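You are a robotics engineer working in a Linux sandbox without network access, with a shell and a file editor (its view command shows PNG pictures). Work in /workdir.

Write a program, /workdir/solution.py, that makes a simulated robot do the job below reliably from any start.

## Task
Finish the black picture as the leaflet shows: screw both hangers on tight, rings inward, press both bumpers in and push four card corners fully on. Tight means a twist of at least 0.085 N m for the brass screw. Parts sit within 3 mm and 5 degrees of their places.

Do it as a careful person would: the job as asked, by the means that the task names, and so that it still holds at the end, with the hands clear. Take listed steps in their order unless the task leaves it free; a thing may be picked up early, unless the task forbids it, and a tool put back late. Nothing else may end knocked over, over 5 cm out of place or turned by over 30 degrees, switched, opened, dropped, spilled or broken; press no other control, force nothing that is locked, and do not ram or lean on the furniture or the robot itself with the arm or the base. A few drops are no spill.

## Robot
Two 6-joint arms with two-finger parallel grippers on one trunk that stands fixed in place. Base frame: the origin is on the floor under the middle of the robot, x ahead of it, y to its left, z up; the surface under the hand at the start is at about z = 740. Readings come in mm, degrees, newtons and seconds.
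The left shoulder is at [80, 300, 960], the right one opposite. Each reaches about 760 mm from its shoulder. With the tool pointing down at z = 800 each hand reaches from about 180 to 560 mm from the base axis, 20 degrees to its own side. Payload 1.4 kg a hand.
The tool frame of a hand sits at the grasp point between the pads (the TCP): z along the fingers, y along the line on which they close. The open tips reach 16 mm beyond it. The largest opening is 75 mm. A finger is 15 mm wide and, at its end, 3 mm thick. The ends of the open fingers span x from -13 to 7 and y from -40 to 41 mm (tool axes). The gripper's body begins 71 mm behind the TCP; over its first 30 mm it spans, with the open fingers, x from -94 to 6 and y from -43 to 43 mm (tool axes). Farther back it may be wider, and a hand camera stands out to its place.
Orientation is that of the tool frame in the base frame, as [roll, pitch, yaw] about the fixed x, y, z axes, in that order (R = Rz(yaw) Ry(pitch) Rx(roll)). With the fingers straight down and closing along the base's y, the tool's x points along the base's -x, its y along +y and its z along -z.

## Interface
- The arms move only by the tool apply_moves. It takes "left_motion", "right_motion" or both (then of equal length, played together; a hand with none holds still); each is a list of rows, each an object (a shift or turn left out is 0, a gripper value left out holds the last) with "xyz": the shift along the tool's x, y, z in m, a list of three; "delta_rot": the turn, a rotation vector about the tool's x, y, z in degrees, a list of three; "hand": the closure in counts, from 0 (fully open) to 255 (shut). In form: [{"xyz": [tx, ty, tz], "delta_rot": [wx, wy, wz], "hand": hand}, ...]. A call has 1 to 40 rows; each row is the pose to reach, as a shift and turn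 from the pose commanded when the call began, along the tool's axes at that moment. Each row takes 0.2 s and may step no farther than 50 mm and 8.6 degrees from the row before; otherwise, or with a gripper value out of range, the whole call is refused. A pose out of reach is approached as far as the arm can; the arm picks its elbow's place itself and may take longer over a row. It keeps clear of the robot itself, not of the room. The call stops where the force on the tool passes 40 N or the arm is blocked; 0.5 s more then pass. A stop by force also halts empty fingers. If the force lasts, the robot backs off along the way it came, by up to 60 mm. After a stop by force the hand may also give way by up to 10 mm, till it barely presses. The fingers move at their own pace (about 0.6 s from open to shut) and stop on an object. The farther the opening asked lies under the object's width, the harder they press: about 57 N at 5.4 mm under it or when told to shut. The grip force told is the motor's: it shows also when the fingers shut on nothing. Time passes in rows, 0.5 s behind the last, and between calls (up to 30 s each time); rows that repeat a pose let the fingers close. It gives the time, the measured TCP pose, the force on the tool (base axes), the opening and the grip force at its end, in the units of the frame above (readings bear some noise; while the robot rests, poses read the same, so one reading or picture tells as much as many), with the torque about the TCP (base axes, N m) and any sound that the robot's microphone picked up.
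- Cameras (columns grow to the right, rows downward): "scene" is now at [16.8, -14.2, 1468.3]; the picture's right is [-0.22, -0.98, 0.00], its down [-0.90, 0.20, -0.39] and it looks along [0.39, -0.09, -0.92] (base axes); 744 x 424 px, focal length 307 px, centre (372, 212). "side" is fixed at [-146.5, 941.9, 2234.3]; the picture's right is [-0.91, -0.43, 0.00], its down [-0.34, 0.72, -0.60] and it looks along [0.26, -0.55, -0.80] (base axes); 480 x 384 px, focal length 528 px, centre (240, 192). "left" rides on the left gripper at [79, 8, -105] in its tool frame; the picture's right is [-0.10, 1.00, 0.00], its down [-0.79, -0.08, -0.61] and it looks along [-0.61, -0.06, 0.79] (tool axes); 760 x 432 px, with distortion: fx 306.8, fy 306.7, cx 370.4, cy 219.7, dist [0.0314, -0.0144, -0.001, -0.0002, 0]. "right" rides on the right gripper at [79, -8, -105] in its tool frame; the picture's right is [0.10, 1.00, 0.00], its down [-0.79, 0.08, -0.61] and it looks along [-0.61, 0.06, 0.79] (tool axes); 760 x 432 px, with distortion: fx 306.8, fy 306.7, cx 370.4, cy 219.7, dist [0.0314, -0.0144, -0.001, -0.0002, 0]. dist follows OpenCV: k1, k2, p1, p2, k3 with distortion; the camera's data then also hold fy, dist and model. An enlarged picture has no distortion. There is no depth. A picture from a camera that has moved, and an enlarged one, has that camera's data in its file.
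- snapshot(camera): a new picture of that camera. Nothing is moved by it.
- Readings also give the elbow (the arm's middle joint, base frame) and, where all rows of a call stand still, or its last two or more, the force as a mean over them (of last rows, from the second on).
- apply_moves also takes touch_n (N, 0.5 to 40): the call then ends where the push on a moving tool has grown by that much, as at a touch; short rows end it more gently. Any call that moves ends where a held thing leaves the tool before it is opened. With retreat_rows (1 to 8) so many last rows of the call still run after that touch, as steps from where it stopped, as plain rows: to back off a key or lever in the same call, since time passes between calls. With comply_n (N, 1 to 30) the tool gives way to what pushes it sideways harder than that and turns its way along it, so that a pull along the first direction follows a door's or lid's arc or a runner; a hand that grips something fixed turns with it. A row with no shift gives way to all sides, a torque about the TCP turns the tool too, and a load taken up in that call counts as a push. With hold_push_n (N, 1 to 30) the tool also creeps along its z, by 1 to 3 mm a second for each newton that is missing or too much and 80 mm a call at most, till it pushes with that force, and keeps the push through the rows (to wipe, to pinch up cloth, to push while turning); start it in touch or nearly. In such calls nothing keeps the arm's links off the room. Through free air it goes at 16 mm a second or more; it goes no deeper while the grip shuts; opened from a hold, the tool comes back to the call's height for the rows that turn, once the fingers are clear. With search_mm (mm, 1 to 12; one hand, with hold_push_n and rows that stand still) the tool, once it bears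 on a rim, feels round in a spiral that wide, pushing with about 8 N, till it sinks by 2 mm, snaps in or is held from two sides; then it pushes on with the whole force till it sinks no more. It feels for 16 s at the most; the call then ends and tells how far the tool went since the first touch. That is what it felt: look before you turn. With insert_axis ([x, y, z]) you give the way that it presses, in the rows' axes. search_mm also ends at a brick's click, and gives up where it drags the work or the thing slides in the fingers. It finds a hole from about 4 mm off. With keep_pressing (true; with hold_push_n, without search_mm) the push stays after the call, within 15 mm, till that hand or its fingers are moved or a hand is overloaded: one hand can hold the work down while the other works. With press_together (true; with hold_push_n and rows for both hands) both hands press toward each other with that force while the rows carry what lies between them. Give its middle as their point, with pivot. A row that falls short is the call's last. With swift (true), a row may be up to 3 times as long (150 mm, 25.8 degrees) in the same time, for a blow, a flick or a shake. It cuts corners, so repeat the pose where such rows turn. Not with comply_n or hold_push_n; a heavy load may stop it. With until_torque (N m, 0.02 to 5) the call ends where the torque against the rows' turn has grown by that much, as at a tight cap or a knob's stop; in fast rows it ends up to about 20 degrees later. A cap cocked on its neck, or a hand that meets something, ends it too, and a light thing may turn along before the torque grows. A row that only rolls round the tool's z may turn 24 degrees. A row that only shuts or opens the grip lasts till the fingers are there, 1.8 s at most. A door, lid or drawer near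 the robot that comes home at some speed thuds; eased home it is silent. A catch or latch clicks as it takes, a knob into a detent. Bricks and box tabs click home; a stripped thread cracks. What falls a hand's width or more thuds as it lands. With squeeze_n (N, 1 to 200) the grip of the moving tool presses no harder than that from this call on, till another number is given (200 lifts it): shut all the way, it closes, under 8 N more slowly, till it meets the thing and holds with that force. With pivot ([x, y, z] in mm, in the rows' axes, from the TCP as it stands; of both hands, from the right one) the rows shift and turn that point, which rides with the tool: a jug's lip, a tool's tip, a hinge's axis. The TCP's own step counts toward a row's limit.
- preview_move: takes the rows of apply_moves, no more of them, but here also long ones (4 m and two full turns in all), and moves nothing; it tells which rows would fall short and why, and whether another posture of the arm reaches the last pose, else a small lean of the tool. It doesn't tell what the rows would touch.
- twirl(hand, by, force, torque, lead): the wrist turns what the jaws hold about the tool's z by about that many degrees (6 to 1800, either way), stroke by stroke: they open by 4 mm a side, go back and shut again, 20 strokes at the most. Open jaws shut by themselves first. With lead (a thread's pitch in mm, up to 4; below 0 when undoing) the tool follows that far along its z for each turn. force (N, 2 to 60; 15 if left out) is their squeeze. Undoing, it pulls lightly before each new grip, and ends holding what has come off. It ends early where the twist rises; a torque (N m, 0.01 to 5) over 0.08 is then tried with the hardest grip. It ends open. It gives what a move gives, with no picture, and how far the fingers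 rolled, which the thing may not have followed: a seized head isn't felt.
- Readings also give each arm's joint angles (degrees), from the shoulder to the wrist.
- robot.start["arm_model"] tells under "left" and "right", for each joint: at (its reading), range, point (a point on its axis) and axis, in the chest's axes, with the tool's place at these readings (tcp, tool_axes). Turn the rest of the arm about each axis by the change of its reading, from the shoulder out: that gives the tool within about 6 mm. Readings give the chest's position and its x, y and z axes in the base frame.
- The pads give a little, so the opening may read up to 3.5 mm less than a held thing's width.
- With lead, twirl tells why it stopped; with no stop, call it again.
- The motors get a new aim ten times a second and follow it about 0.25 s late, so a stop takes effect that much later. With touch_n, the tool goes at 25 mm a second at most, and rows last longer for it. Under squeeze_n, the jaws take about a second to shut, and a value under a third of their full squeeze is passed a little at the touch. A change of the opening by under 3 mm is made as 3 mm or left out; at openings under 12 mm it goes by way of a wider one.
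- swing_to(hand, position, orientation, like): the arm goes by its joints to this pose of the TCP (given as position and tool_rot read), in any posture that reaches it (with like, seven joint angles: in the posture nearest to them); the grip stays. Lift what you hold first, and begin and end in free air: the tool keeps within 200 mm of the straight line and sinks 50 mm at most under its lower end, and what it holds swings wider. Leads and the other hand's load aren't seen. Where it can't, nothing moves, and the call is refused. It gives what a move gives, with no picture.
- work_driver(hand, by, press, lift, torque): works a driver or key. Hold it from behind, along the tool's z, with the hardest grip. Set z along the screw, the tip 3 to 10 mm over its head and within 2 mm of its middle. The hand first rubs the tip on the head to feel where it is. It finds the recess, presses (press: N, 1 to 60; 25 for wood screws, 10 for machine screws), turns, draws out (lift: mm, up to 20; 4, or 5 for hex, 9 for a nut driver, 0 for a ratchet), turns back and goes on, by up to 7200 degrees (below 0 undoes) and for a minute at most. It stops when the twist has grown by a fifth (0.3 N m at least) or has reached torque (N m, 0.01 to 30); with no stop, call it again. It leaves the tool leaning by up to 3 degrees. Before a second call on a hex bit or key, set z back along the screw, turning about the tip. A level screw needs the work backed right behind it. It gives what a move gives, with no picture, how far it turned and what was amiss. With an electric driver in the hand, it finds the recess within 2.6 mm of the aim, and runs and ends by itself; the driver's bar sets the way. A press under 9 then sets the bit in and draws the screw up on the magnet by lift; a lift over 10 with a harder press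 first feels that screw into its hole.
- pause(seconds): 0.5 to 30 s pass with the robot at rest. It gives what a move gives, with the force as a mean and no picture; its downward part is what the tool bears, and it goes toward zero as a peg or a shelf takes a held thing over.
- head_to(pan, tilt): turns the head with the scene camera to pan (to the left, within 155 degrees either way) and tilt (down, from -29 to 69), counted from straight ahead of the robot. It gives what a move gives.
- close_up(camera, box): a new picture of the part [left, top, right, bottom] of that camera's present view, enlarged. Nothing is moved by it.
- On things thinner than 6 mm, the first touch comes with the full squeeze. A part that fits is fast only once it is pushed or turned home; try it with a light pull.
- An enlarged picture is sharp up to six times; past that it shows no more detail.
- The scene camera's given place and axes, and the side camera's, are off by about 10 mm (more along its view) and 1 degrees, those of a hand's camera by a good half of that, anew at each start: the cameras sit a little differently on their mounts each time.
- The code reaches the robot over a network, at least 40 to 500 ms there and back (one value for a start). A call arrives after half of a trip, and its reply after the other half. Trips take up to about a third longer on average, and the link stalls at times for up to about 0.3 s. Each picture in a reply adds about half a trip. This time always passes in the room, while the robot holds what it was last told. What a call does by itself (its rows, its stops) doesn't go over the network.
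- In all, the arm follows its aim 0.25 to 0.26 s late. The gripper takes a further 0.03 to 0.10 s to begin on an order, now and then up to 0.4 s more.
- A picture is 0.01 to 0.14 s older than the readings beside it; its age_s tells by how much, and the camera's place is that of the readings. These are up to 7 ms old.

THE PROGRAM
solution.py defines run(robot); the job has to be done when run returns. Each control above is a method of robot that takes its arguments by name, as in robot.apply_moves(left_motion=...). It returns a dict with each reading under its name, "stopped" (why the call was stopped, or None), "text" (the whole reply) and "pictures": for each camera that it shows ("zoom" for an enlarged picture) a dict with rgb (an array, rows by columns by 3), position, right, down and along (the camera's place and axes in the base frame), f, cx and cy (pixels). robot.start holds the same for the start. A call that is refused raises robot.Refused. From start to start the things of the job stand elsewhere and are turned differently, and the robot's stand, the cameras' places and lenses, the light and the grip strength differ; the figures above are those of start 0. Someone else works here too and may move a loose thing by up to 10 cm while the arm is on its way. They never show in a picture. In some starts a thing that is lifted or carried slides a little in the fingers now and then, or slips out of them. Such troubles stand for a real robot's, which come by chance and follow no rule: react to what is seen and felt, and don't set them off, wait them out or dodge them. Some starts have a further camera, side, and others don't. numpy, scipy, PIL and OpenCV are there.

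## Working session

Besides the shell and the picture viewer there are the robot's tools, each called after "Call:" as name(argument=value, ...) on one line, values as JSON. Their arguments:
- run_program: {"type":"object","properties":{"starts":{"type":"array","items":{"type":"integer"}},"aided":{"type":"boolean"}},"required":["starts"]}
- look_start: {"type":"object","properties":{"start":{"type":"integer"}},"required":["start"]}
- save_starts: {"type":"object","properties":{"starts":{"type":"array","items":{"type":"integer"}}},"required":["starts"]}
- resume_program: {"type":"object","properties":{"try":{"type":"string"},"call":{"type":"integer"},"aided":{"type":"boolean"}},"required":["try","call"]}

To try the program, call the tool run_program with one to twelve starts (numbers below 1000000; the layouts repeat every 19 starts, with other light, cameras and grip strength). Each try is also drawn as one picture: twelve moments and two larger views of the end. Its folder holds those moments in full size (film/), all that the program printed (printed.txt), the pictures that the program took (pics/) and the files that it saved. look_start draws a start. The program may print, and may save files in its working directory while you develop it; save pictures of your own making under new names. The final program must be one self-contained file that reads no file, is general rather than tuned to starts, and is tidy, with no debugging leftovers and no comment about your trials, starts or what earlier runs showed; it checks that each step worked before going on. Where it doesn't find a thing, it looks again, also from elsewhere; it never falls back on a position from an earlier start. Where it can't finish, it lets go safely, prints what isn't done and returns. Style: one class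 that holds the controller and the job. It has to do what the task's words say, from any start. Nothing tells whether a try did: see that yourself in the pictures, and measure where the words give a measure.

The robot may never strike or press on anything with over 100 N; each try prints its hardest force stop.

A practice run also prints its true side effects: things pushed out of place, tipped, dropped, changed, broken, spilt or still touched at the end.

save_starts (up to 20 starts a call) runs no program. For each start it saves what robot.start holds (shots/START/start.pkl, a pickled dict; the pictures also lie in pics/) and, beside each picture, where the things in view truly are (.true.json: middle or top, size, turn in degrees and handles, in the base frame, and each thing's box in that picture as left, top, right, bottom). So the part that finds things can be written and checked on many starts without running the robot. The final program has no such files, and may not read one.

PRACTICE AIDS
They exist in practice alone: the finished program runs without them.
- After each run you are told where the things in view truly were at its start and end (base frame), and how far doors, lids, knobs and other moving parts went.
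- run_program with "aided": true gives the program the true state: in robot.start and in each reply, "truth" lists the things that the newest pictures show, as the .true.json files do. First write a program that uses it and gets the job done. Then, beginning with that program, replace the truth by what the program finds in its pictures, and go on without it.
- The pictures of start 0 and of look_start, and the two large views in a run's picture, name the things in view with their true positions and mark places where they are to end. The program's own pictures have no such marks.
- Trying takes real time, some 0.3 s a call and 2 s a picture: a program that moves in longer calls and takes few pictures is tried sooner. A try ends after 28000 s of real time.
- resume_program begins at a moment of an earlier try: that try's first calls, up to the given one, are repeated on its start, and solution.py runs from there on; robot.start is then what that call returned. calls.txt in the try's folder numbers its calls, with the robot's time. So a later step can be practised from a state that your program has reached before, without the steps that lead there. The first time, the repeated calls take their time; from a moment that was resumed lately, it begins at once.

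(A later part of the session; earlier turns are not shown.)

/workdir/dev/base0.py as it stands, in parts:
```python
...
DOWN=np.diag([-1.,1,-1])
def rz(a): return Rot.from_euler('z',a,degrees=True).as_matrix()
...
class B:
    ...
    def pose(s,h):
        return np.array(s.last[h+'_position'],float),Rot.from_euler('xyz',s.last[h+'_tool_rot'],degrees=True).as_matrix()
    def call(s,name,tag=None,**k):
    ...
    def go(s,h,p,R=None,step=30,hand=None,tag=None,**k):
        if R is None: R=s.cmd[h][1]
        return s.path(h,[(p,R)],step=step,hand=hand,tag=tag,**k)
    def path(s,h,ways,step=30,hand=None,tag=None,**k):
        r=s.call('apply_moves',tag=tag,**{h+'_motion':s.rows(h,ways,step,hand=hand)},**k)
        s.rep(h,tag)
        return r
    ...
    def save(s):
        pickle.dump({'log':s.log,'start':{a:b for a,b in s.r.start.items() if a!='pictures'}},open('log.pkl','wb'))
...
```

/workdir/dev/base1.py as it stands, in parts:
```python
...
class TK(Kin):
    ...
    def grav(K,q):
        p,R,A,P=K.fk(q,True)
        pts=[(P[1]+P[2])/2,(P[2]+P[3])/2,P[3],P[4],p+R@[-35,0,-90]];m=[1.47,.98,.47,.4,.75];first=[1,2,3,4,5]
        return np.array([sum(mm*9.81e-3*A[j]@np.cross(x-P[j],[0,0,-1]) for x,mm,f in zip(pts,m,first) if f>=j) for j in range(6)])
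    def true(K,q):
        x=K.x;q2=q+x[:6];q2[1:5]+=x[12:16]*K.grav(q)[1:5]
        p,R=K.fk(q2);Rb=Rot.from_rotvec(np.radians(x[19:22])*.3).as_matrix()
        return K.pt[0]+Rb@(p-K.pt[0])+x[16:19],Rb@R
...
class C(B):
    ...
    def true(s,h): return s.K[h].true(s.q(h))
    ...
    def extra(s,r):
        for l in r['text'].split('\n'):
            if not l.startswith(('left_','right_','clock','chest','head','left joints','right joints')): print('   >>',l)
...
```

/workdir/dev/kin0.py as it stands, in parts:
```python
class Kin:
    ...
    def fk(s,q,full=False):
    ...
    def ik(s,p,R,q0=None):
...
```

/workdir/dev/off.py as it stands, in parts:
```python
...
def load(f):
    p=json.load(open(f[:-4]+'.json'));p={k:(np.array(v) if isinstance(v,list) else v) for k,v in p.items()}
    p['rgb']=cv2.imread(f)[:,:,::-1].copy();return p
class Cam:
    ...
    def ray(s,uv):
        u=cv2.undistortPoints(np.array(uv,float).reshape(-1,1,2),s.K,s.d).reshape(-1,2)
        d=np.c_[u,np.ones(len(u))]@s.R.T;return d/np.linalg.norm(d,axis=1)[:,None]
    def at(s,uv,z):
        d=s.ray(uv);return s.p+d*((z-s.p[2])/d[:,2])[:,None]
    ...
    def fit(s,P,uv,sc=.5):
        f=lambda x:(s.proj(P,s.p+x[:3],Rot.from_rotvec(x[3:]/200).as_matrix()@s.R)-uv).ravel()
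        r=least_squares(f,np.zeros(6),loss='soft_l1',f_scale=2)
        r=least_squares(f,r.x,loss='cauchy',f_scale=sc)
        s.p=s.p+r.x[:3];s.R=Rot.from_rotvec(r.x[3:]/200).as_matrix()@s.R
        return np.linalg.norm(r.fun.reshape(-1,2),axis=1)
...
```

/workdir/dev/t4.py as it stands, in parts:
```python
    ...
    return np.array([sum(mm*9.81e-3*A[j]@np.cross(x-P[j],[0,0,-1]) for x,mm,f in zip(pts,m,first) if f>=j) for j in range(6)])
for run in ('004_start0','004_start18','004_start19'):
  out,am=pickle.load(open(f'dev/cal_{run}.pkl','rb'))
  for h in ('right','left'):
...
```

View /workdir/pics/m1.png

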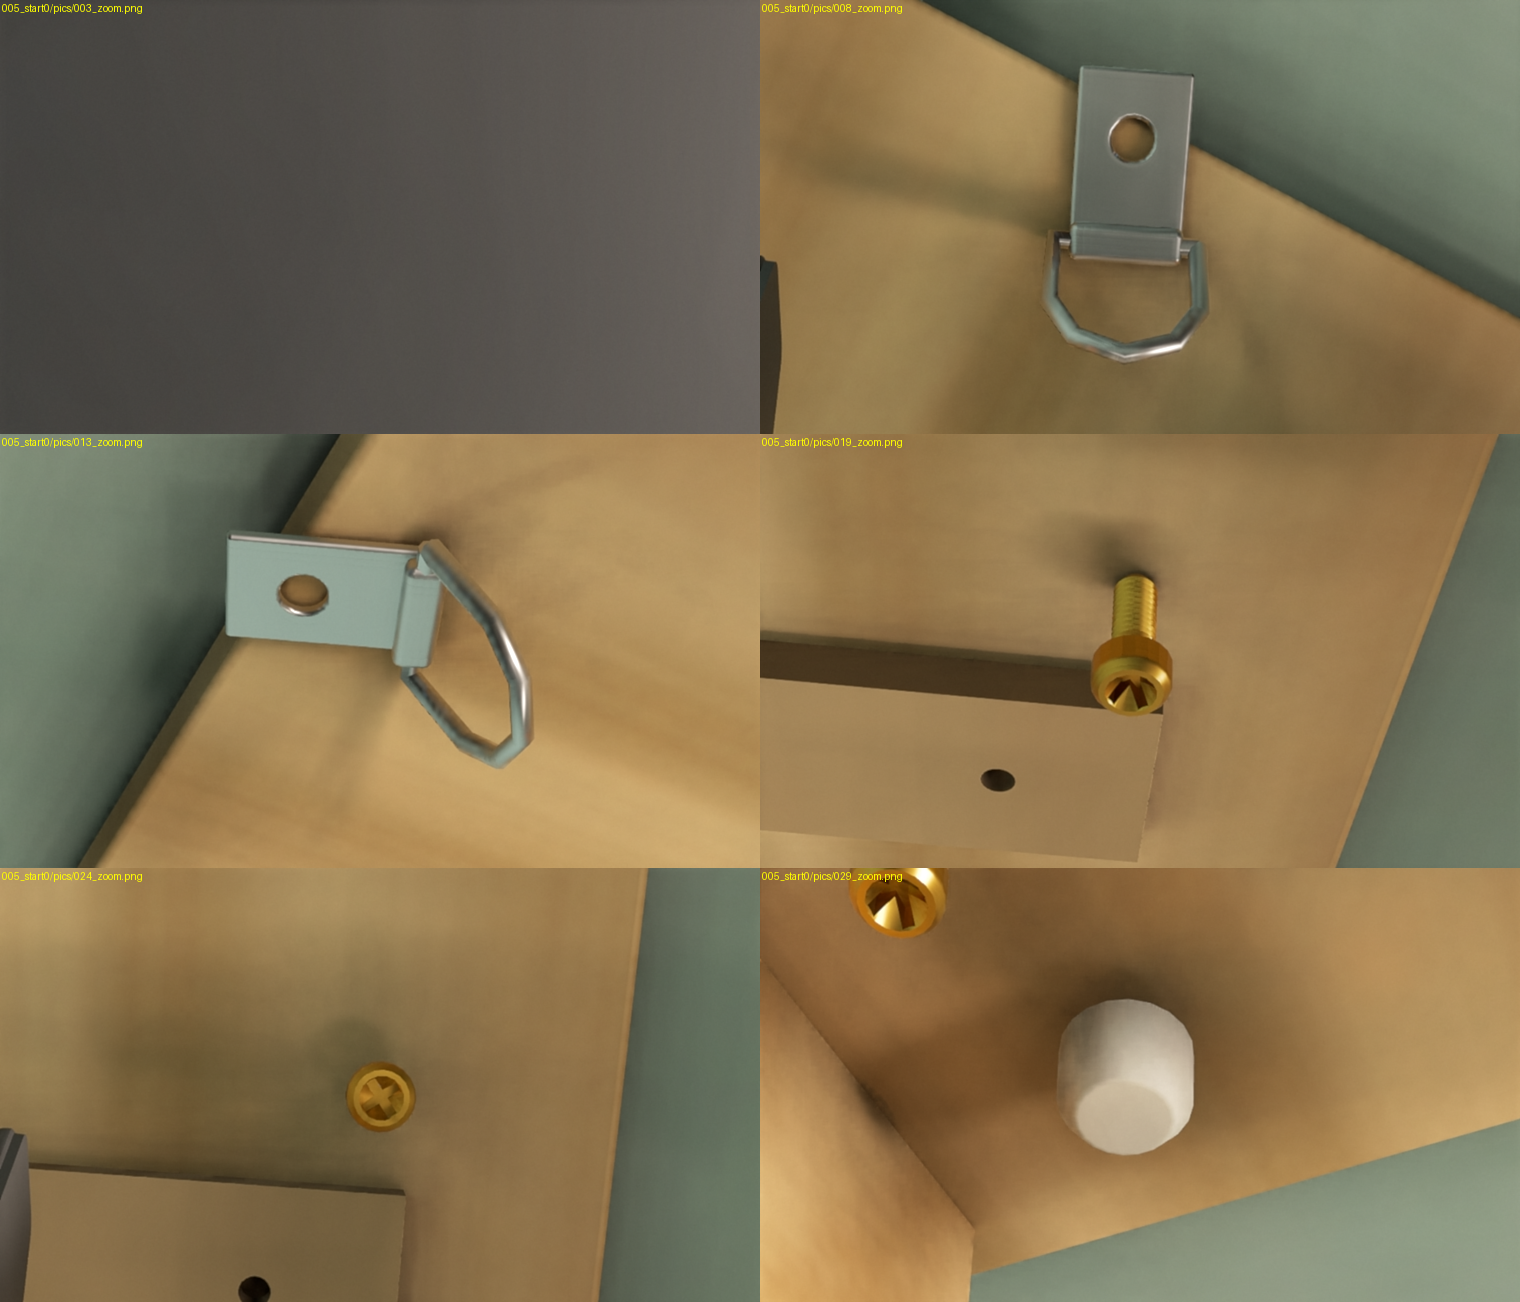

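View /workdir/pics/m2.png

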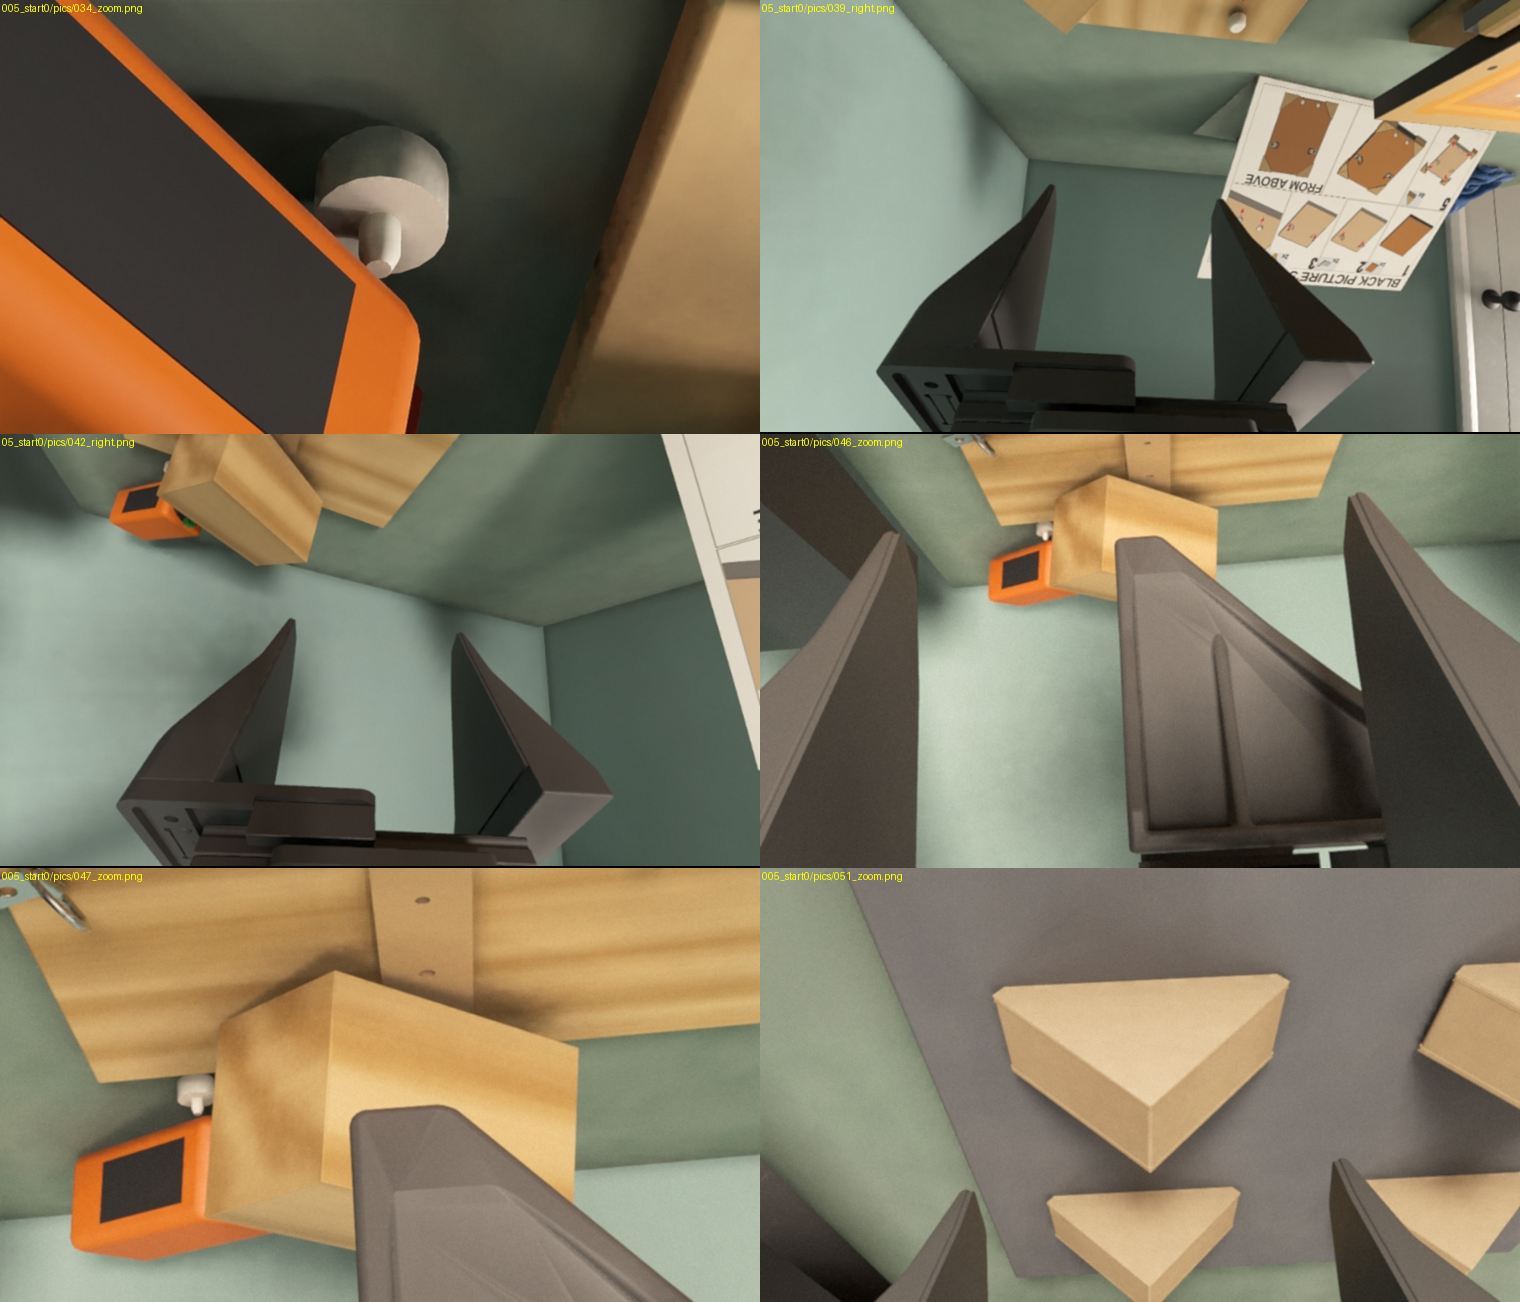

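```bash
cd /workdir; cat > dev/t5.py <<'EOF'
exec(open('dev/off.py').read());exec(open('dev/base1.py').read())
LL=pickle.load(open('runs/005_start0/log.pkl','rb'))
class Rb: start=LL['start']
so=sys.stdout;b=C(Rb);sys.stdout=so
L=[e for e in LL['log'] if e['pictures']];F=[f for f in sorted(glob.glob('runs/005_start0/pics/*.png')) if '000_' not in f]
cams={};tools={}
for e,f in zip(L,F):
    n=int(os.path.basename(f)[:3]);h='left' if n>43 else 'right';b.last=e['state'];c=Cam(load(f))
    p,R=b.true(h);p0,R0=b.pose(h);x=b.K[h].x
    c.R=R@Rot.from_rotvec(np.radians(x[9:12])).as_matrix()@R0.T@c.R;c.p=p+R@(np.array([79.3,8 if h=='left' else -8,-104.5])+x[6:9]);cams[n]=c;tools[n]=b.true('right')
def tri(obs):
    A=np.zeros((3,3));y=np.zeros(3)
    for c,uv in obs:
        d=c.ray(uv)[0];M=np.eye(3)-np.outer(d,d);A+=M;y+=M@c.p
    X=np.linalg.solve(A,y);return X
def onplane(c,uv,p,n):
    d=c.ray(uv);return c.p+d*(((p-c.p)@n)/(d@n))[:,None]
Rh=rz(23);a=cams[8];c=cams[13]
o=a.at([372,138],752.5)[0];o2=c.at([303,160],752.5)[0];print('hole',o,o2,tri([(a,[372,138]),(c,[303,160])]));c.p+=o-o2
print('plate',(a.at([[321,66],[434,74],[311,226],[423,232],[349,137],[396,140]],752.5)-o)@Rh)
print('plate2',(c.at([[229,102],[227,200],[278,160],[329,160]],752.5)-o)@Rh)
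for nm,u,v in (('ringtop',[367,353],[520,310]),('ringL',[290,298],[497,185]),('ringR',[440,307],[458,305]),('ringL2',[312,335],[520,252]),('ringR2',[417,343],[497,325]),('baseL',[294,238],[427,115]),('baseR',[438,248],[410,242]),('barrel',[314,257],[441,142]),('barrel2',[422,233],[396,228])):
    print(nm,(tri([(a,u),(c,v)])-o)@Rh)
c=cams[19];print('screw base',c.at([[374,152]],751),'top',c.at([[371,259]],767),cams[24].at([[381,229],[346,229],[416,229]],767),c.at([[353,160],[396,160]],752))
c=cams[29];print('bumper top',c.at([[365,250],[316,250],[414,250]],767),c.at([[298,200],[434,200]],760))
c=cams[34];print('bumper2',c.at([[378,268],[364,268],[392,268]],755.5),c.at([[381,226],[449,226],[358,230],[402,230]],748.5),c.at([[385,126]],742))
p,R=tools[46];c=cams[46]
print('finger',(onplane(c,[[355,108],[362,103],[400,102],[422,120],[602,258],[370,418],[362,280]],p+R@[0,38.5,0],R[:,1])-p)@R)
print('finger',(onplane(cams[47],[[351,255],[365,242],[445,237],[462,246],[640,405]],p+R@[0,38.5,0],R[:,1])-p)@R)
c=cams[51];Rc=rz(-5);o=np.array([275,308,750.])
print('corner',(onplane(c,[[233,128],[243,119],[519,106],[529,114],[391,238]],o+Rc@[0,13.5,0],Rc[:,1])-o)@Rc,(onplane(c,[[252,202],[391,304],[513,187]],o-Rc@[0,13.5,0],Rc[:,1])-o)@Rc)
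# scene
P='runs/002_start0/pics/'
c=Cam(load(P+'006_zoom.png'));p0,R0=c.p.copy(),c.R.copy()
X=np.array([[386,20,824],[386,-152,824],[240,-36,824],[240,-96,824],[475,34,824],[475,-166,824],[225,-166,824],[225,34,824.]])
print(c.fit(X,np.array([[238,169],[474,125],[356,347],[446,328],[200,67],[464.5,20],[553.5,329],[254,389]])),c.p-p0)
def sc(f):
    d=Cam(load(P+f));d.p,d.R=c.p,c.R;return d
d=sc('007_zoom.png')
print('board',d.at([[161,102],[542,338],[259,398]],751),'rack',d.at([[244,219],[452,180],[464,211],[253,250]],759),'rack foot',d.at([[252,255]],751),'block',d.at([[294,164],[267,97],[423,138]],751),d.at([[319,113],[455,89],[290,41]],821))
d=sc('000_scene.png')
for z in (860,880,900): print('plate',z,d.at([[137,318],[490,237],[600,358],[115,420],[503,290]],z).tolist())
print('table',d.at([[145,67],[117,285],[620,238],[515,50]],740),'leaflet',d.at([[266,138],[425,134]],740),d.at([[243,12],[430,9]],1006))
EOF
python3 dev/t5.py 2>&1 | tr -s ' ' | tr '\n' ' ' | sed 's/\([0-9]\.[0-9][0-9]\)[0-9]*/\1/g'
```

```text
hole [ 218.96 -341.42 752.5 ] [ 218.17 -340.36 752.5 ] [ 218.81 -341.42 751.24] plate [[-8.68 -7.38 0. ]  [-8.86 7.46 0. ]  [12.16 -7.21 0. ]  [11.81 7.82 0. ]  [ 0.11 -3.04 0. ]  [ 0.01 3.19 0. ]] plate2 [[-8.73 7.41 0. ]  [-8.77 -7.31 0. ]  [-2.91 -0.34 0. ]  [ 3.02 0.35 0. ]] ringtop [25.25 0.55 20.05] ringL [23.91 -9.33 -8.46] ringR [17.53 8.27 26.95] ringL2 [26.35 -6.09 5.28] ringR2 [22.02 5.93 27.14] baseL [ 15.72 -9.41 -19.39] baseR [11.9 8.22 18.84] barrel [ 17.3 -6.38 -11.66] barrel2 [10.55 6.41 15.31] screw base [[ 309.5 -307.36 751. ]] top [[ 309.5 -307.11 767. ]] [[ 311.8 -306.7 767. ]  [ 312.16 -311.23 767. ]  [ 311.44 -302.15 767. ]] [[ 310.03 -309.71 752. ]  [ 309.42 -304.78 752. ]] bumper top [[ 438.32 -325.56 767. ]  [ 436.27 -330.47 767. ]  [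 440.37 -320.66 767. ]] [[ 435.18 -332.49 760. ]  [ 440.97 -318.66 760. ]] bumper2 [[ 249.75 -518.32 755.5 ]  [ 249.96 -519.86 755.5 ]  [ 249.54 -516.77 755.5 ]] [[ 250.66 -518.09 748.5 ]  [ 249.63 -510.44 748.5 ]  [ 251.63 -520.62 748.5 ]  [ 250.96 -515.64 748.5 ]] [[ 242.35 -518.85 742. ]] finger [[ 5.9 38.5 13.69]  [ 4.01 38.5 14.94]  [ -5.84 38.5 14.43]  [-11.12 38.5 9.03]  [-51.28 38.5 -29.52]  [ 6.45 38.5 -63.42]  [ 6.54 38.5 -31.23]] finger [[ 6. 38.5 13.28]  [ 4.27 38.5 14.79]  [ -5.14 38.5 14.66]  [ -7.04 38.5 13.38]  [-25.69 38.5 -7.44]] corner [[-37.59 13.5 0.87]  [-35.12 13.5 -2.34]  [ 38.28 13.5 -3.34]  [ 40.49 13.5 -0.19]  [ 1.77 13.5 39.39]] [[-37.27 -13.5 1.7 ]  [ 2.02 -13.5 39.99]  [ 40.91 -13.5 -0.16]] [0.57 0.7 0.41 1.11 0.14 0.23 0.09 0.77] [12.79 2.61 7.41] board [[ 474.68 -273.34 751. ]  [ 214.93 -493.7 751. ]  [ 213.83 -272.04 751. ]] rack [[ 353.1 -303.49 759. ]  [ 352.29 -474.63 759. ]  [ 324.4 -473.16 759. ]  [ 326.12 -301.98 759. ]] rack foot [[ 325.49 -303.12 751. ]] block [[ 395.93 -361.35 751. ]  [ 461.29 -360.38 751. ]  [ 397.44 -471.75 751. ]] [[ 398.2 -359.94 821. ]  [ 397.26 -466.74 821. ]  [ 464.46 -360.03 821. ]] plate 860 [[158.63, 415.69, 860.0], [172.50, -296.95, 860.0], [-86.62, -411.16, 860.0], [-3.54, 438.92, 860.0], [63.85, -283.48, 860.0]] plate 880 [[154.44, 401.81, 880.0], [167.86, -287.68, 880.0], [-82.84, -398.18, 880.0], [-2.46, 424.29, 880.0], [62.73, -274.65, 880.0]] plate 900 [[150.24, 387.93, 900.0], [163.21, -278.41, 900.0], [-79.07, -385.20, 900.0], [-1.38, 409.66, 900.0], [61.62, -265.81, 900.0]] table [[ 976.33 535.63 740. ]  [ 270.19 551.09 740. ]  [ 130.34 -670.92 740. ]  [ 801.31 -664.22 740. ]] leaflet [[ 617.72 174.58 740. ]  [ 536.36 -278.31 740. ]] [[ 763.08 131.67 1006. ]  [ 685.18 -287.71 1006. ]] 
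```

```bash
cd /workdir; cat > dev/t6.py <<'EOF'
src=open('dev/t4.py').read();exec(src[:src.index('for run in')])
for run in ('004_start0','004_start18'):
    out,am=pickle.load(open(f'dev/cal_{run}.pkl','rb'));h='right'
    O=[o for o in out if o['h']==h];K=Kin(am[h])
    for o in O:
        o['qq']=K.ik(o['tp'],o['tR'],o['q'])[0];o['g']=grav(K,o['q']);o['d']=np.tanh((K.ik(*o['cmd'],o['q'])[0]-o['qq'])/.1)
    Rm=Rot.from_matrix([o['tR'].T@o['R0'] for o in O]).mean().as_matrix()
    tm=np.array([79.3,-8,-104.5])
    for name,w in (('base',[1]*22+[0]*24),('+dir',[1]*28+[0]*18),('+gsign',[1]*34+[0]*12),('+scale',[1]*40+[0]*6),('+quad',[1]*46)):
        w=np.array(w)
        def res(x,pr=True):
            x=x*w;r=[]
            for o in O:
                u=(o['qq']-[30,15,100,60,90,40])/60
                q=o['qq']+x[:6]+x[22:28]*o['d']+x[28:34]*np.tanh(o['g']/.03)+x[34:40]*u+x[40:46]*u*u;q[1:5]+=x[12:16]*o['g'][1:5]*.1
                p,R=K.fk(q);Rb=Rot.from_rotvec(np.radians(x[19:22])*.3).as_matrix();p=K.pt[0]+Rb@(p-K.pt[0])+x[16:19];R=Rb@R
                pc=p+R@(tm+x[6:9]);Rc=R@Rot.from_rotvec(np.radians(x[9:12])*.3).as_matrix()@Rm
                r.append(np.r_[pc+Rc[:,2]*150-o['p']-o['R'][:,2]*150,Rot.from_matrix(Rc@o['R'].T).as_rotvec()*150])
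            r=np.array(r)
            return np.r_[r.ravel(),x*.1] if pr else r
        s=least_squares(res,np.zeros(46));r=res(s.x,False)
        print('  ',name,'res',r.std(0),s.x[22:w.sum()])
EOF
python3 dev/t6.py
cat > dev/e4.py <<'EOF'
def run(robot):
    b=C(robot);h='right'
    c=np.array([350,-130,900.]);b.go(h,c,DOWN)
    def raw(rows,tag,**k):
        r=b.call('apply_moves',right_motion=rows,**k);print(tag,np.array(r['right_position'])-c,r['right_tool_rot'],r['clock']);b.extra(r)
    for i in range(3): raw([{}],'zero')
    for i in range(8): raw([{'xyz':[.00002*(-1)**i,0,0]}],'tiny')
    for i in range(8): raw([{'xyz':[.0003*(-1)**i,0,0]}],'small')
    for i in range(6): raw([{'xyz':[0,0,-.01]},{}],'updown')
    for i in range(6): raw([{'xyz':[0,0,-.01]},{},{},{}],'updown+hold')
    for i in range(6): raw([{'xyz':[0,0,-.01]}]+[{'xyz':[0,0,-.001*k]} for k in (8,6,4,3,2,1,0)],'slow')
    for i in range(3): raw([{'xyz':[0,0,-.01]},{}],'updown');raw([{},{}],'zero')
    b.save()
EOF
cat dev/base0.py dev/kin0.py dev/base1.py dev/e4.py > solution.py
```

```text
   base res [0.52 0.55 0.27 0.4  0.3  0.46] []
   +dir res [0.43 0.47 0.27 0.39 0.3  0.41] [-0.08 -0.01  0.   -0.02  0.03 -0.03]
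   +gsign res [0.43 0.46 0.26 0.33 0.31 0.36] [-0.08 -0.    0.01 -0.    0.02 -0.01 -0.   -0.2   0.61  0.07  0.13  0.16]
   +scale res [0.4  0.44 0.21 0.34 0.28 0.28] [-0.07 -0.01 -0.   -0.    0.03 -0.03  0.   -0.17 -0.04  0.08  0.14  0.01 -0.59 -0.73  0.3   0.24 -0.32  0.08]
   +quad res [0.4  0.41 0.22 0.32 0.29 0.29] [-0.08 -0.01  0.   -0.    0.03 -0.03  0.   -0.13 -0.06  0.06  0.15 -0.01 -0.49 -0.58  0.37  0.25 -0.3   0.08 -0.43  0.22 -0.31  0.19 -0.21  0.03]
   base res [0.53 0.6  0.34 0.35 0.24 0.48] []
   +dir res [0.39 0.48 0.3  0.33 0.29 0.37] [-0.11 -0.01  0.02 -0.02  0.03 -0.01]
   +gsign res [0.38 0.47 0.29 0.31 0.27 0.34] [-0.11 -0.    0.03 -0.02  0.03 -0.   -0.    0.07  0.52  0.09  0.07  0.1 ]
   +scale res [0.35 0.44 0.25 0.32 0.27 0.27] [-0.09 -0.01  0.02 -0.03  0.05 -0.01  0.    0.94 -0.48  0.1   0.08 -0.04 -0.55  1.05  0.31  0.15 -0.33  0.03]
   +quad res [0.34 0.4  0.24 0.3  0.27 0.29] [-0.1  -0.01  0.02 -0.02  0.04 -0.01 -0.    0.75 -0.38  0.06  0.08 -0.04 -0.42  0.78  0.39  0.18 -0.21  0.04 -0.55  0.42 -0.29 -0.36 -0.32 -0.04]
```

Call:
run_program(starts=[0], aided=true)

```text
start 0: the program ran to its end; ended at 58 s after 44 calls; force stops 0; side effects: none; picture: runs/006_start0/film.png
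truly, at the start (base frame, mm): corner protector middle [275.0, 308.0, 754.0], turned 175.0 degrees; corner protector middle [267.0, 208.0, 754.0], turned 175.0 degrees; corner protector middle [382.0, 199.0, 754.0], turned 175.0 degrees; corner protector middle [391.0, 298.0, 754.0], turned 175.0 degrees; strap hanger middle [227.0, -336.0, 762.0], turned 23.0 degrees; strap hanger middle [274.0, -434.0, 762.0], turned 14.0 degrees; brass screw middle [311.0, -306.0, 759.0], turned 37.0 degrees; wall bumper middle [441.0, -325.0, 759.0], turned -62.0 degrees; brass screw middle [408.0, -333.0, 759.0], turned 83.0 degrees; wall bumper middle [249.0, -518.0, 748.0], turned -101.0 degrees; electric cross screwdriver middle [430.0, -410.0, 910.0], turned -90.0 degrees; way bar (green end pushed in: it drives in; red: o middle [425.0, -410.0, 859.0], slid to 5.0 (shut -5.0, open 5.0); black picture frame middle [350.0, -66.0, 813.0], turned -90.0 degrees; corner board middle [329.0, 253.0, 745.0], turned -95.0 degrees; electric cross screwdriver shaft middle [430.0, -411.0, 806.0], turned to -0.0 degrees (shut 0.0, open 360.0); picture cradle middle [350.0, -66.0, 777.0], turned -90.0 degrees
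truly, at the end (base frame, mm): corner protector middle [275.0, 308.0, 754.0], turned 175.0 degrees; corner protector middle [267.0, 208.0, 754.0], turned 175.0 degrees; corner protector middle [382.0, 199.0, 754.0], turned 175.0 degrees; corner protector middle [391.0, 298.0, 754.0], turned 175.0 degrees; strap hanger middle [227.0, -336.0, 762.0], turned 23.0 degrees; strap hanger middle [274.0, -434.0, 762.0], turned 14.0 degrees; brass screw middle [311.0, -306.0, 759.0], turned 37.0 degrees; wall bumper middle [441.0, -325.0, 759.0], turned -62.0 degrees; brass screw middle [408.0, -333.0, 759.0], turned 83.0 degrees; black picture frame middle [350.0, -66.0, 813.0], turned -90.0 degrees; picture cradle middle [350.0, -66.0, 777.0], turned -90.0 degrees; corner board middle [329.0, 253.0, 745.0], turned -95.0 degrees; electric cross screwdriver middle [430.0, -410.0, 910.0], turned -90.0 degrees; way bar (green end pushed in: it drives in; red: o middle [425.0, -410.0, 859.0], slid to 5.0 (shut -5.0, open 5.0); hanger board middle [345.0, -381.0, 748.0], turned -90.0 degrees; tool block middle [430.0, -411.0, 786.0], turned -90.0 degrees
truly, parts that move: way bar (green end pushed in: it drives in; red: o slides from -5 (shut) to 5 (open) mm: 5 at the start, 5 to 5 on the way, 5 at the end; electric cross screwdriver shaft turns from 0 (shut) to 360 (open) degrees: -0 at the start, -0 to -0 on the way, -0 at the end
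```

```bash
cd /workdir; D=$(ls -d runs/*|tail -1); cat $D/out.txt
```

```text
None t1.9 r p [ 349.2 -133.   899.9] err [-0.8 -3.  -0.1] rot [ 0.  -0.1 -0. ] F [-4.8, -2.3, -0.8] w 75.0 0.0 
zero [-1.1 -2.7 -0.3] [180.0, 0.1, -179.9] 2.9
zero [-1.1 -2.7 -0.3] [180.0, 0.1, -179.9] 3.8
zero [-1.1 -2.7 -0.3] [180.0, 0.1, -179.9] 4.8
tiny [-1.2 -2.7 -0.3] [180.0, 0.1, -179.9] 5.8
tiny [-1.2 -2.7 -0.4] [-179.9, 0.1, -179.9] 6.8
tiny [-1.2 -2.6 -0.4] [-179.9, 0.1, -179.9] 7.8
tiny [-1.2 -2.6 -0.4] [-179.9, 0.1, -179.9] 8.8
tiny [-1.2 -2.6 -0.4] [-179.9, 0.1, -179.9] 9.7
tiny [-1.2 -2.6 -0.4] [-179.9, 0.1, -179.9] 10.7
tiny [-1.2 -2.6 -0.4] [-179.9, 0.1, -179.9] 11.6
tiny [-1.2 -2.6 -0.4] [-179.9, 0.1, -179.9] 12.6
small [-1.3 -2.6 -0.2] [-179.9, 0.1, -179.9] 13.5
small [-1.1 -1.2  0.2] [180.0, 0.1, -179.9] 14.5
small [-1.  -1.2  0.3] [180.0, 0.1, -179.9] 15.4
small [-1.  -1.2  0.3] [180.0, 0.1, -179.9] 16.4
small [-0.7 -0.9  1.3] [180.0, 0.2, -179.9] 17.3
small [-0.6 -0.9  1.3] [180.0, 0.2, -179.9] 18.5
small [-0.6 -0.8  1.3] [180.0, 0.2, -179.9] 19.4
small [-0.4 -1.   1.3] [180.0, 0.2, 180.0] 20.4
updown [ 0.8 -1.1  2.3] [180.0, 0.1, 180.0] 21.6
updown [ 0.6 -0.5  1.6] [180.0, 0.2, 180.0] 22.7
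updown [0.3 0.6 2.1] [180.0, 0.2, -179.9] 23.9
updown [0.9 0.9 3.6] [180.0, 0.2, -179.9] 25.0
updown [0.6 1.2 4. ] [180.0, 0.2, -179.9] 26.2
updown [1.  0.6 3.5] [180.0, 0.2, 180.0] 27.4
updown+hold [0.8 0.5 2.6] [180.0, 0.2, 180.0] 28.9
updown+hold [1.8 1.  2.4] [-180.0, 0.3, -180.0] 30.4
updown+hold [0.6 1.1 2.5] [-179.9, 0.0, -179.9] 32.0
updown+hold [0.3 0.7 1.9] [-179.9, 0.0, -180.0] 33.6
updown+hold [-0.4 -0.2  0.9] [-179.8, -0.1, -180.0] 35.1
updown+hold [0.2 0.7 1.4] [-179.9, 0.1, -180.0] 36.7
slow [0.  0.6 1.1] [-179.9, 0.0, -180.0] 39.1
slow [-1.1 -0.2  0.5] [-179.8, -0.2, -180.0] 41.4
slow [-0.3  0.   1.3] [-179.9, 0.0, -180.0] 43.8
slow [-1.3  0.2  0.3] [-179.8, -0.1, -179.9] 46.1
slow [-0.1 -0.3  1. ] [-179.9, 0.0, 179.9] 48.5
slow [-0.1 -1.2  1. ] [-179.9, -0.1, 179.9] 51.0
updown [0.3 0.  1.2] [180.0, 0.1, 179.9] 52.2
zero [ 0.3 -0.1  1.3] [180.0, 0.1, 179.9] 53.3
updown [0.1 0.7 0.8] [180.0, 0.2, 180.0] 54.5
zero [0.1 0.  0.7] [180.0, 0.1, 180.0] 55.7
updown [0.8 0.7 2.3] [180.0, 0.2, 180.0] 56.9
zero [0.8 0.7 2.3] [180.0, 0.2, 180.0] 58.0
```

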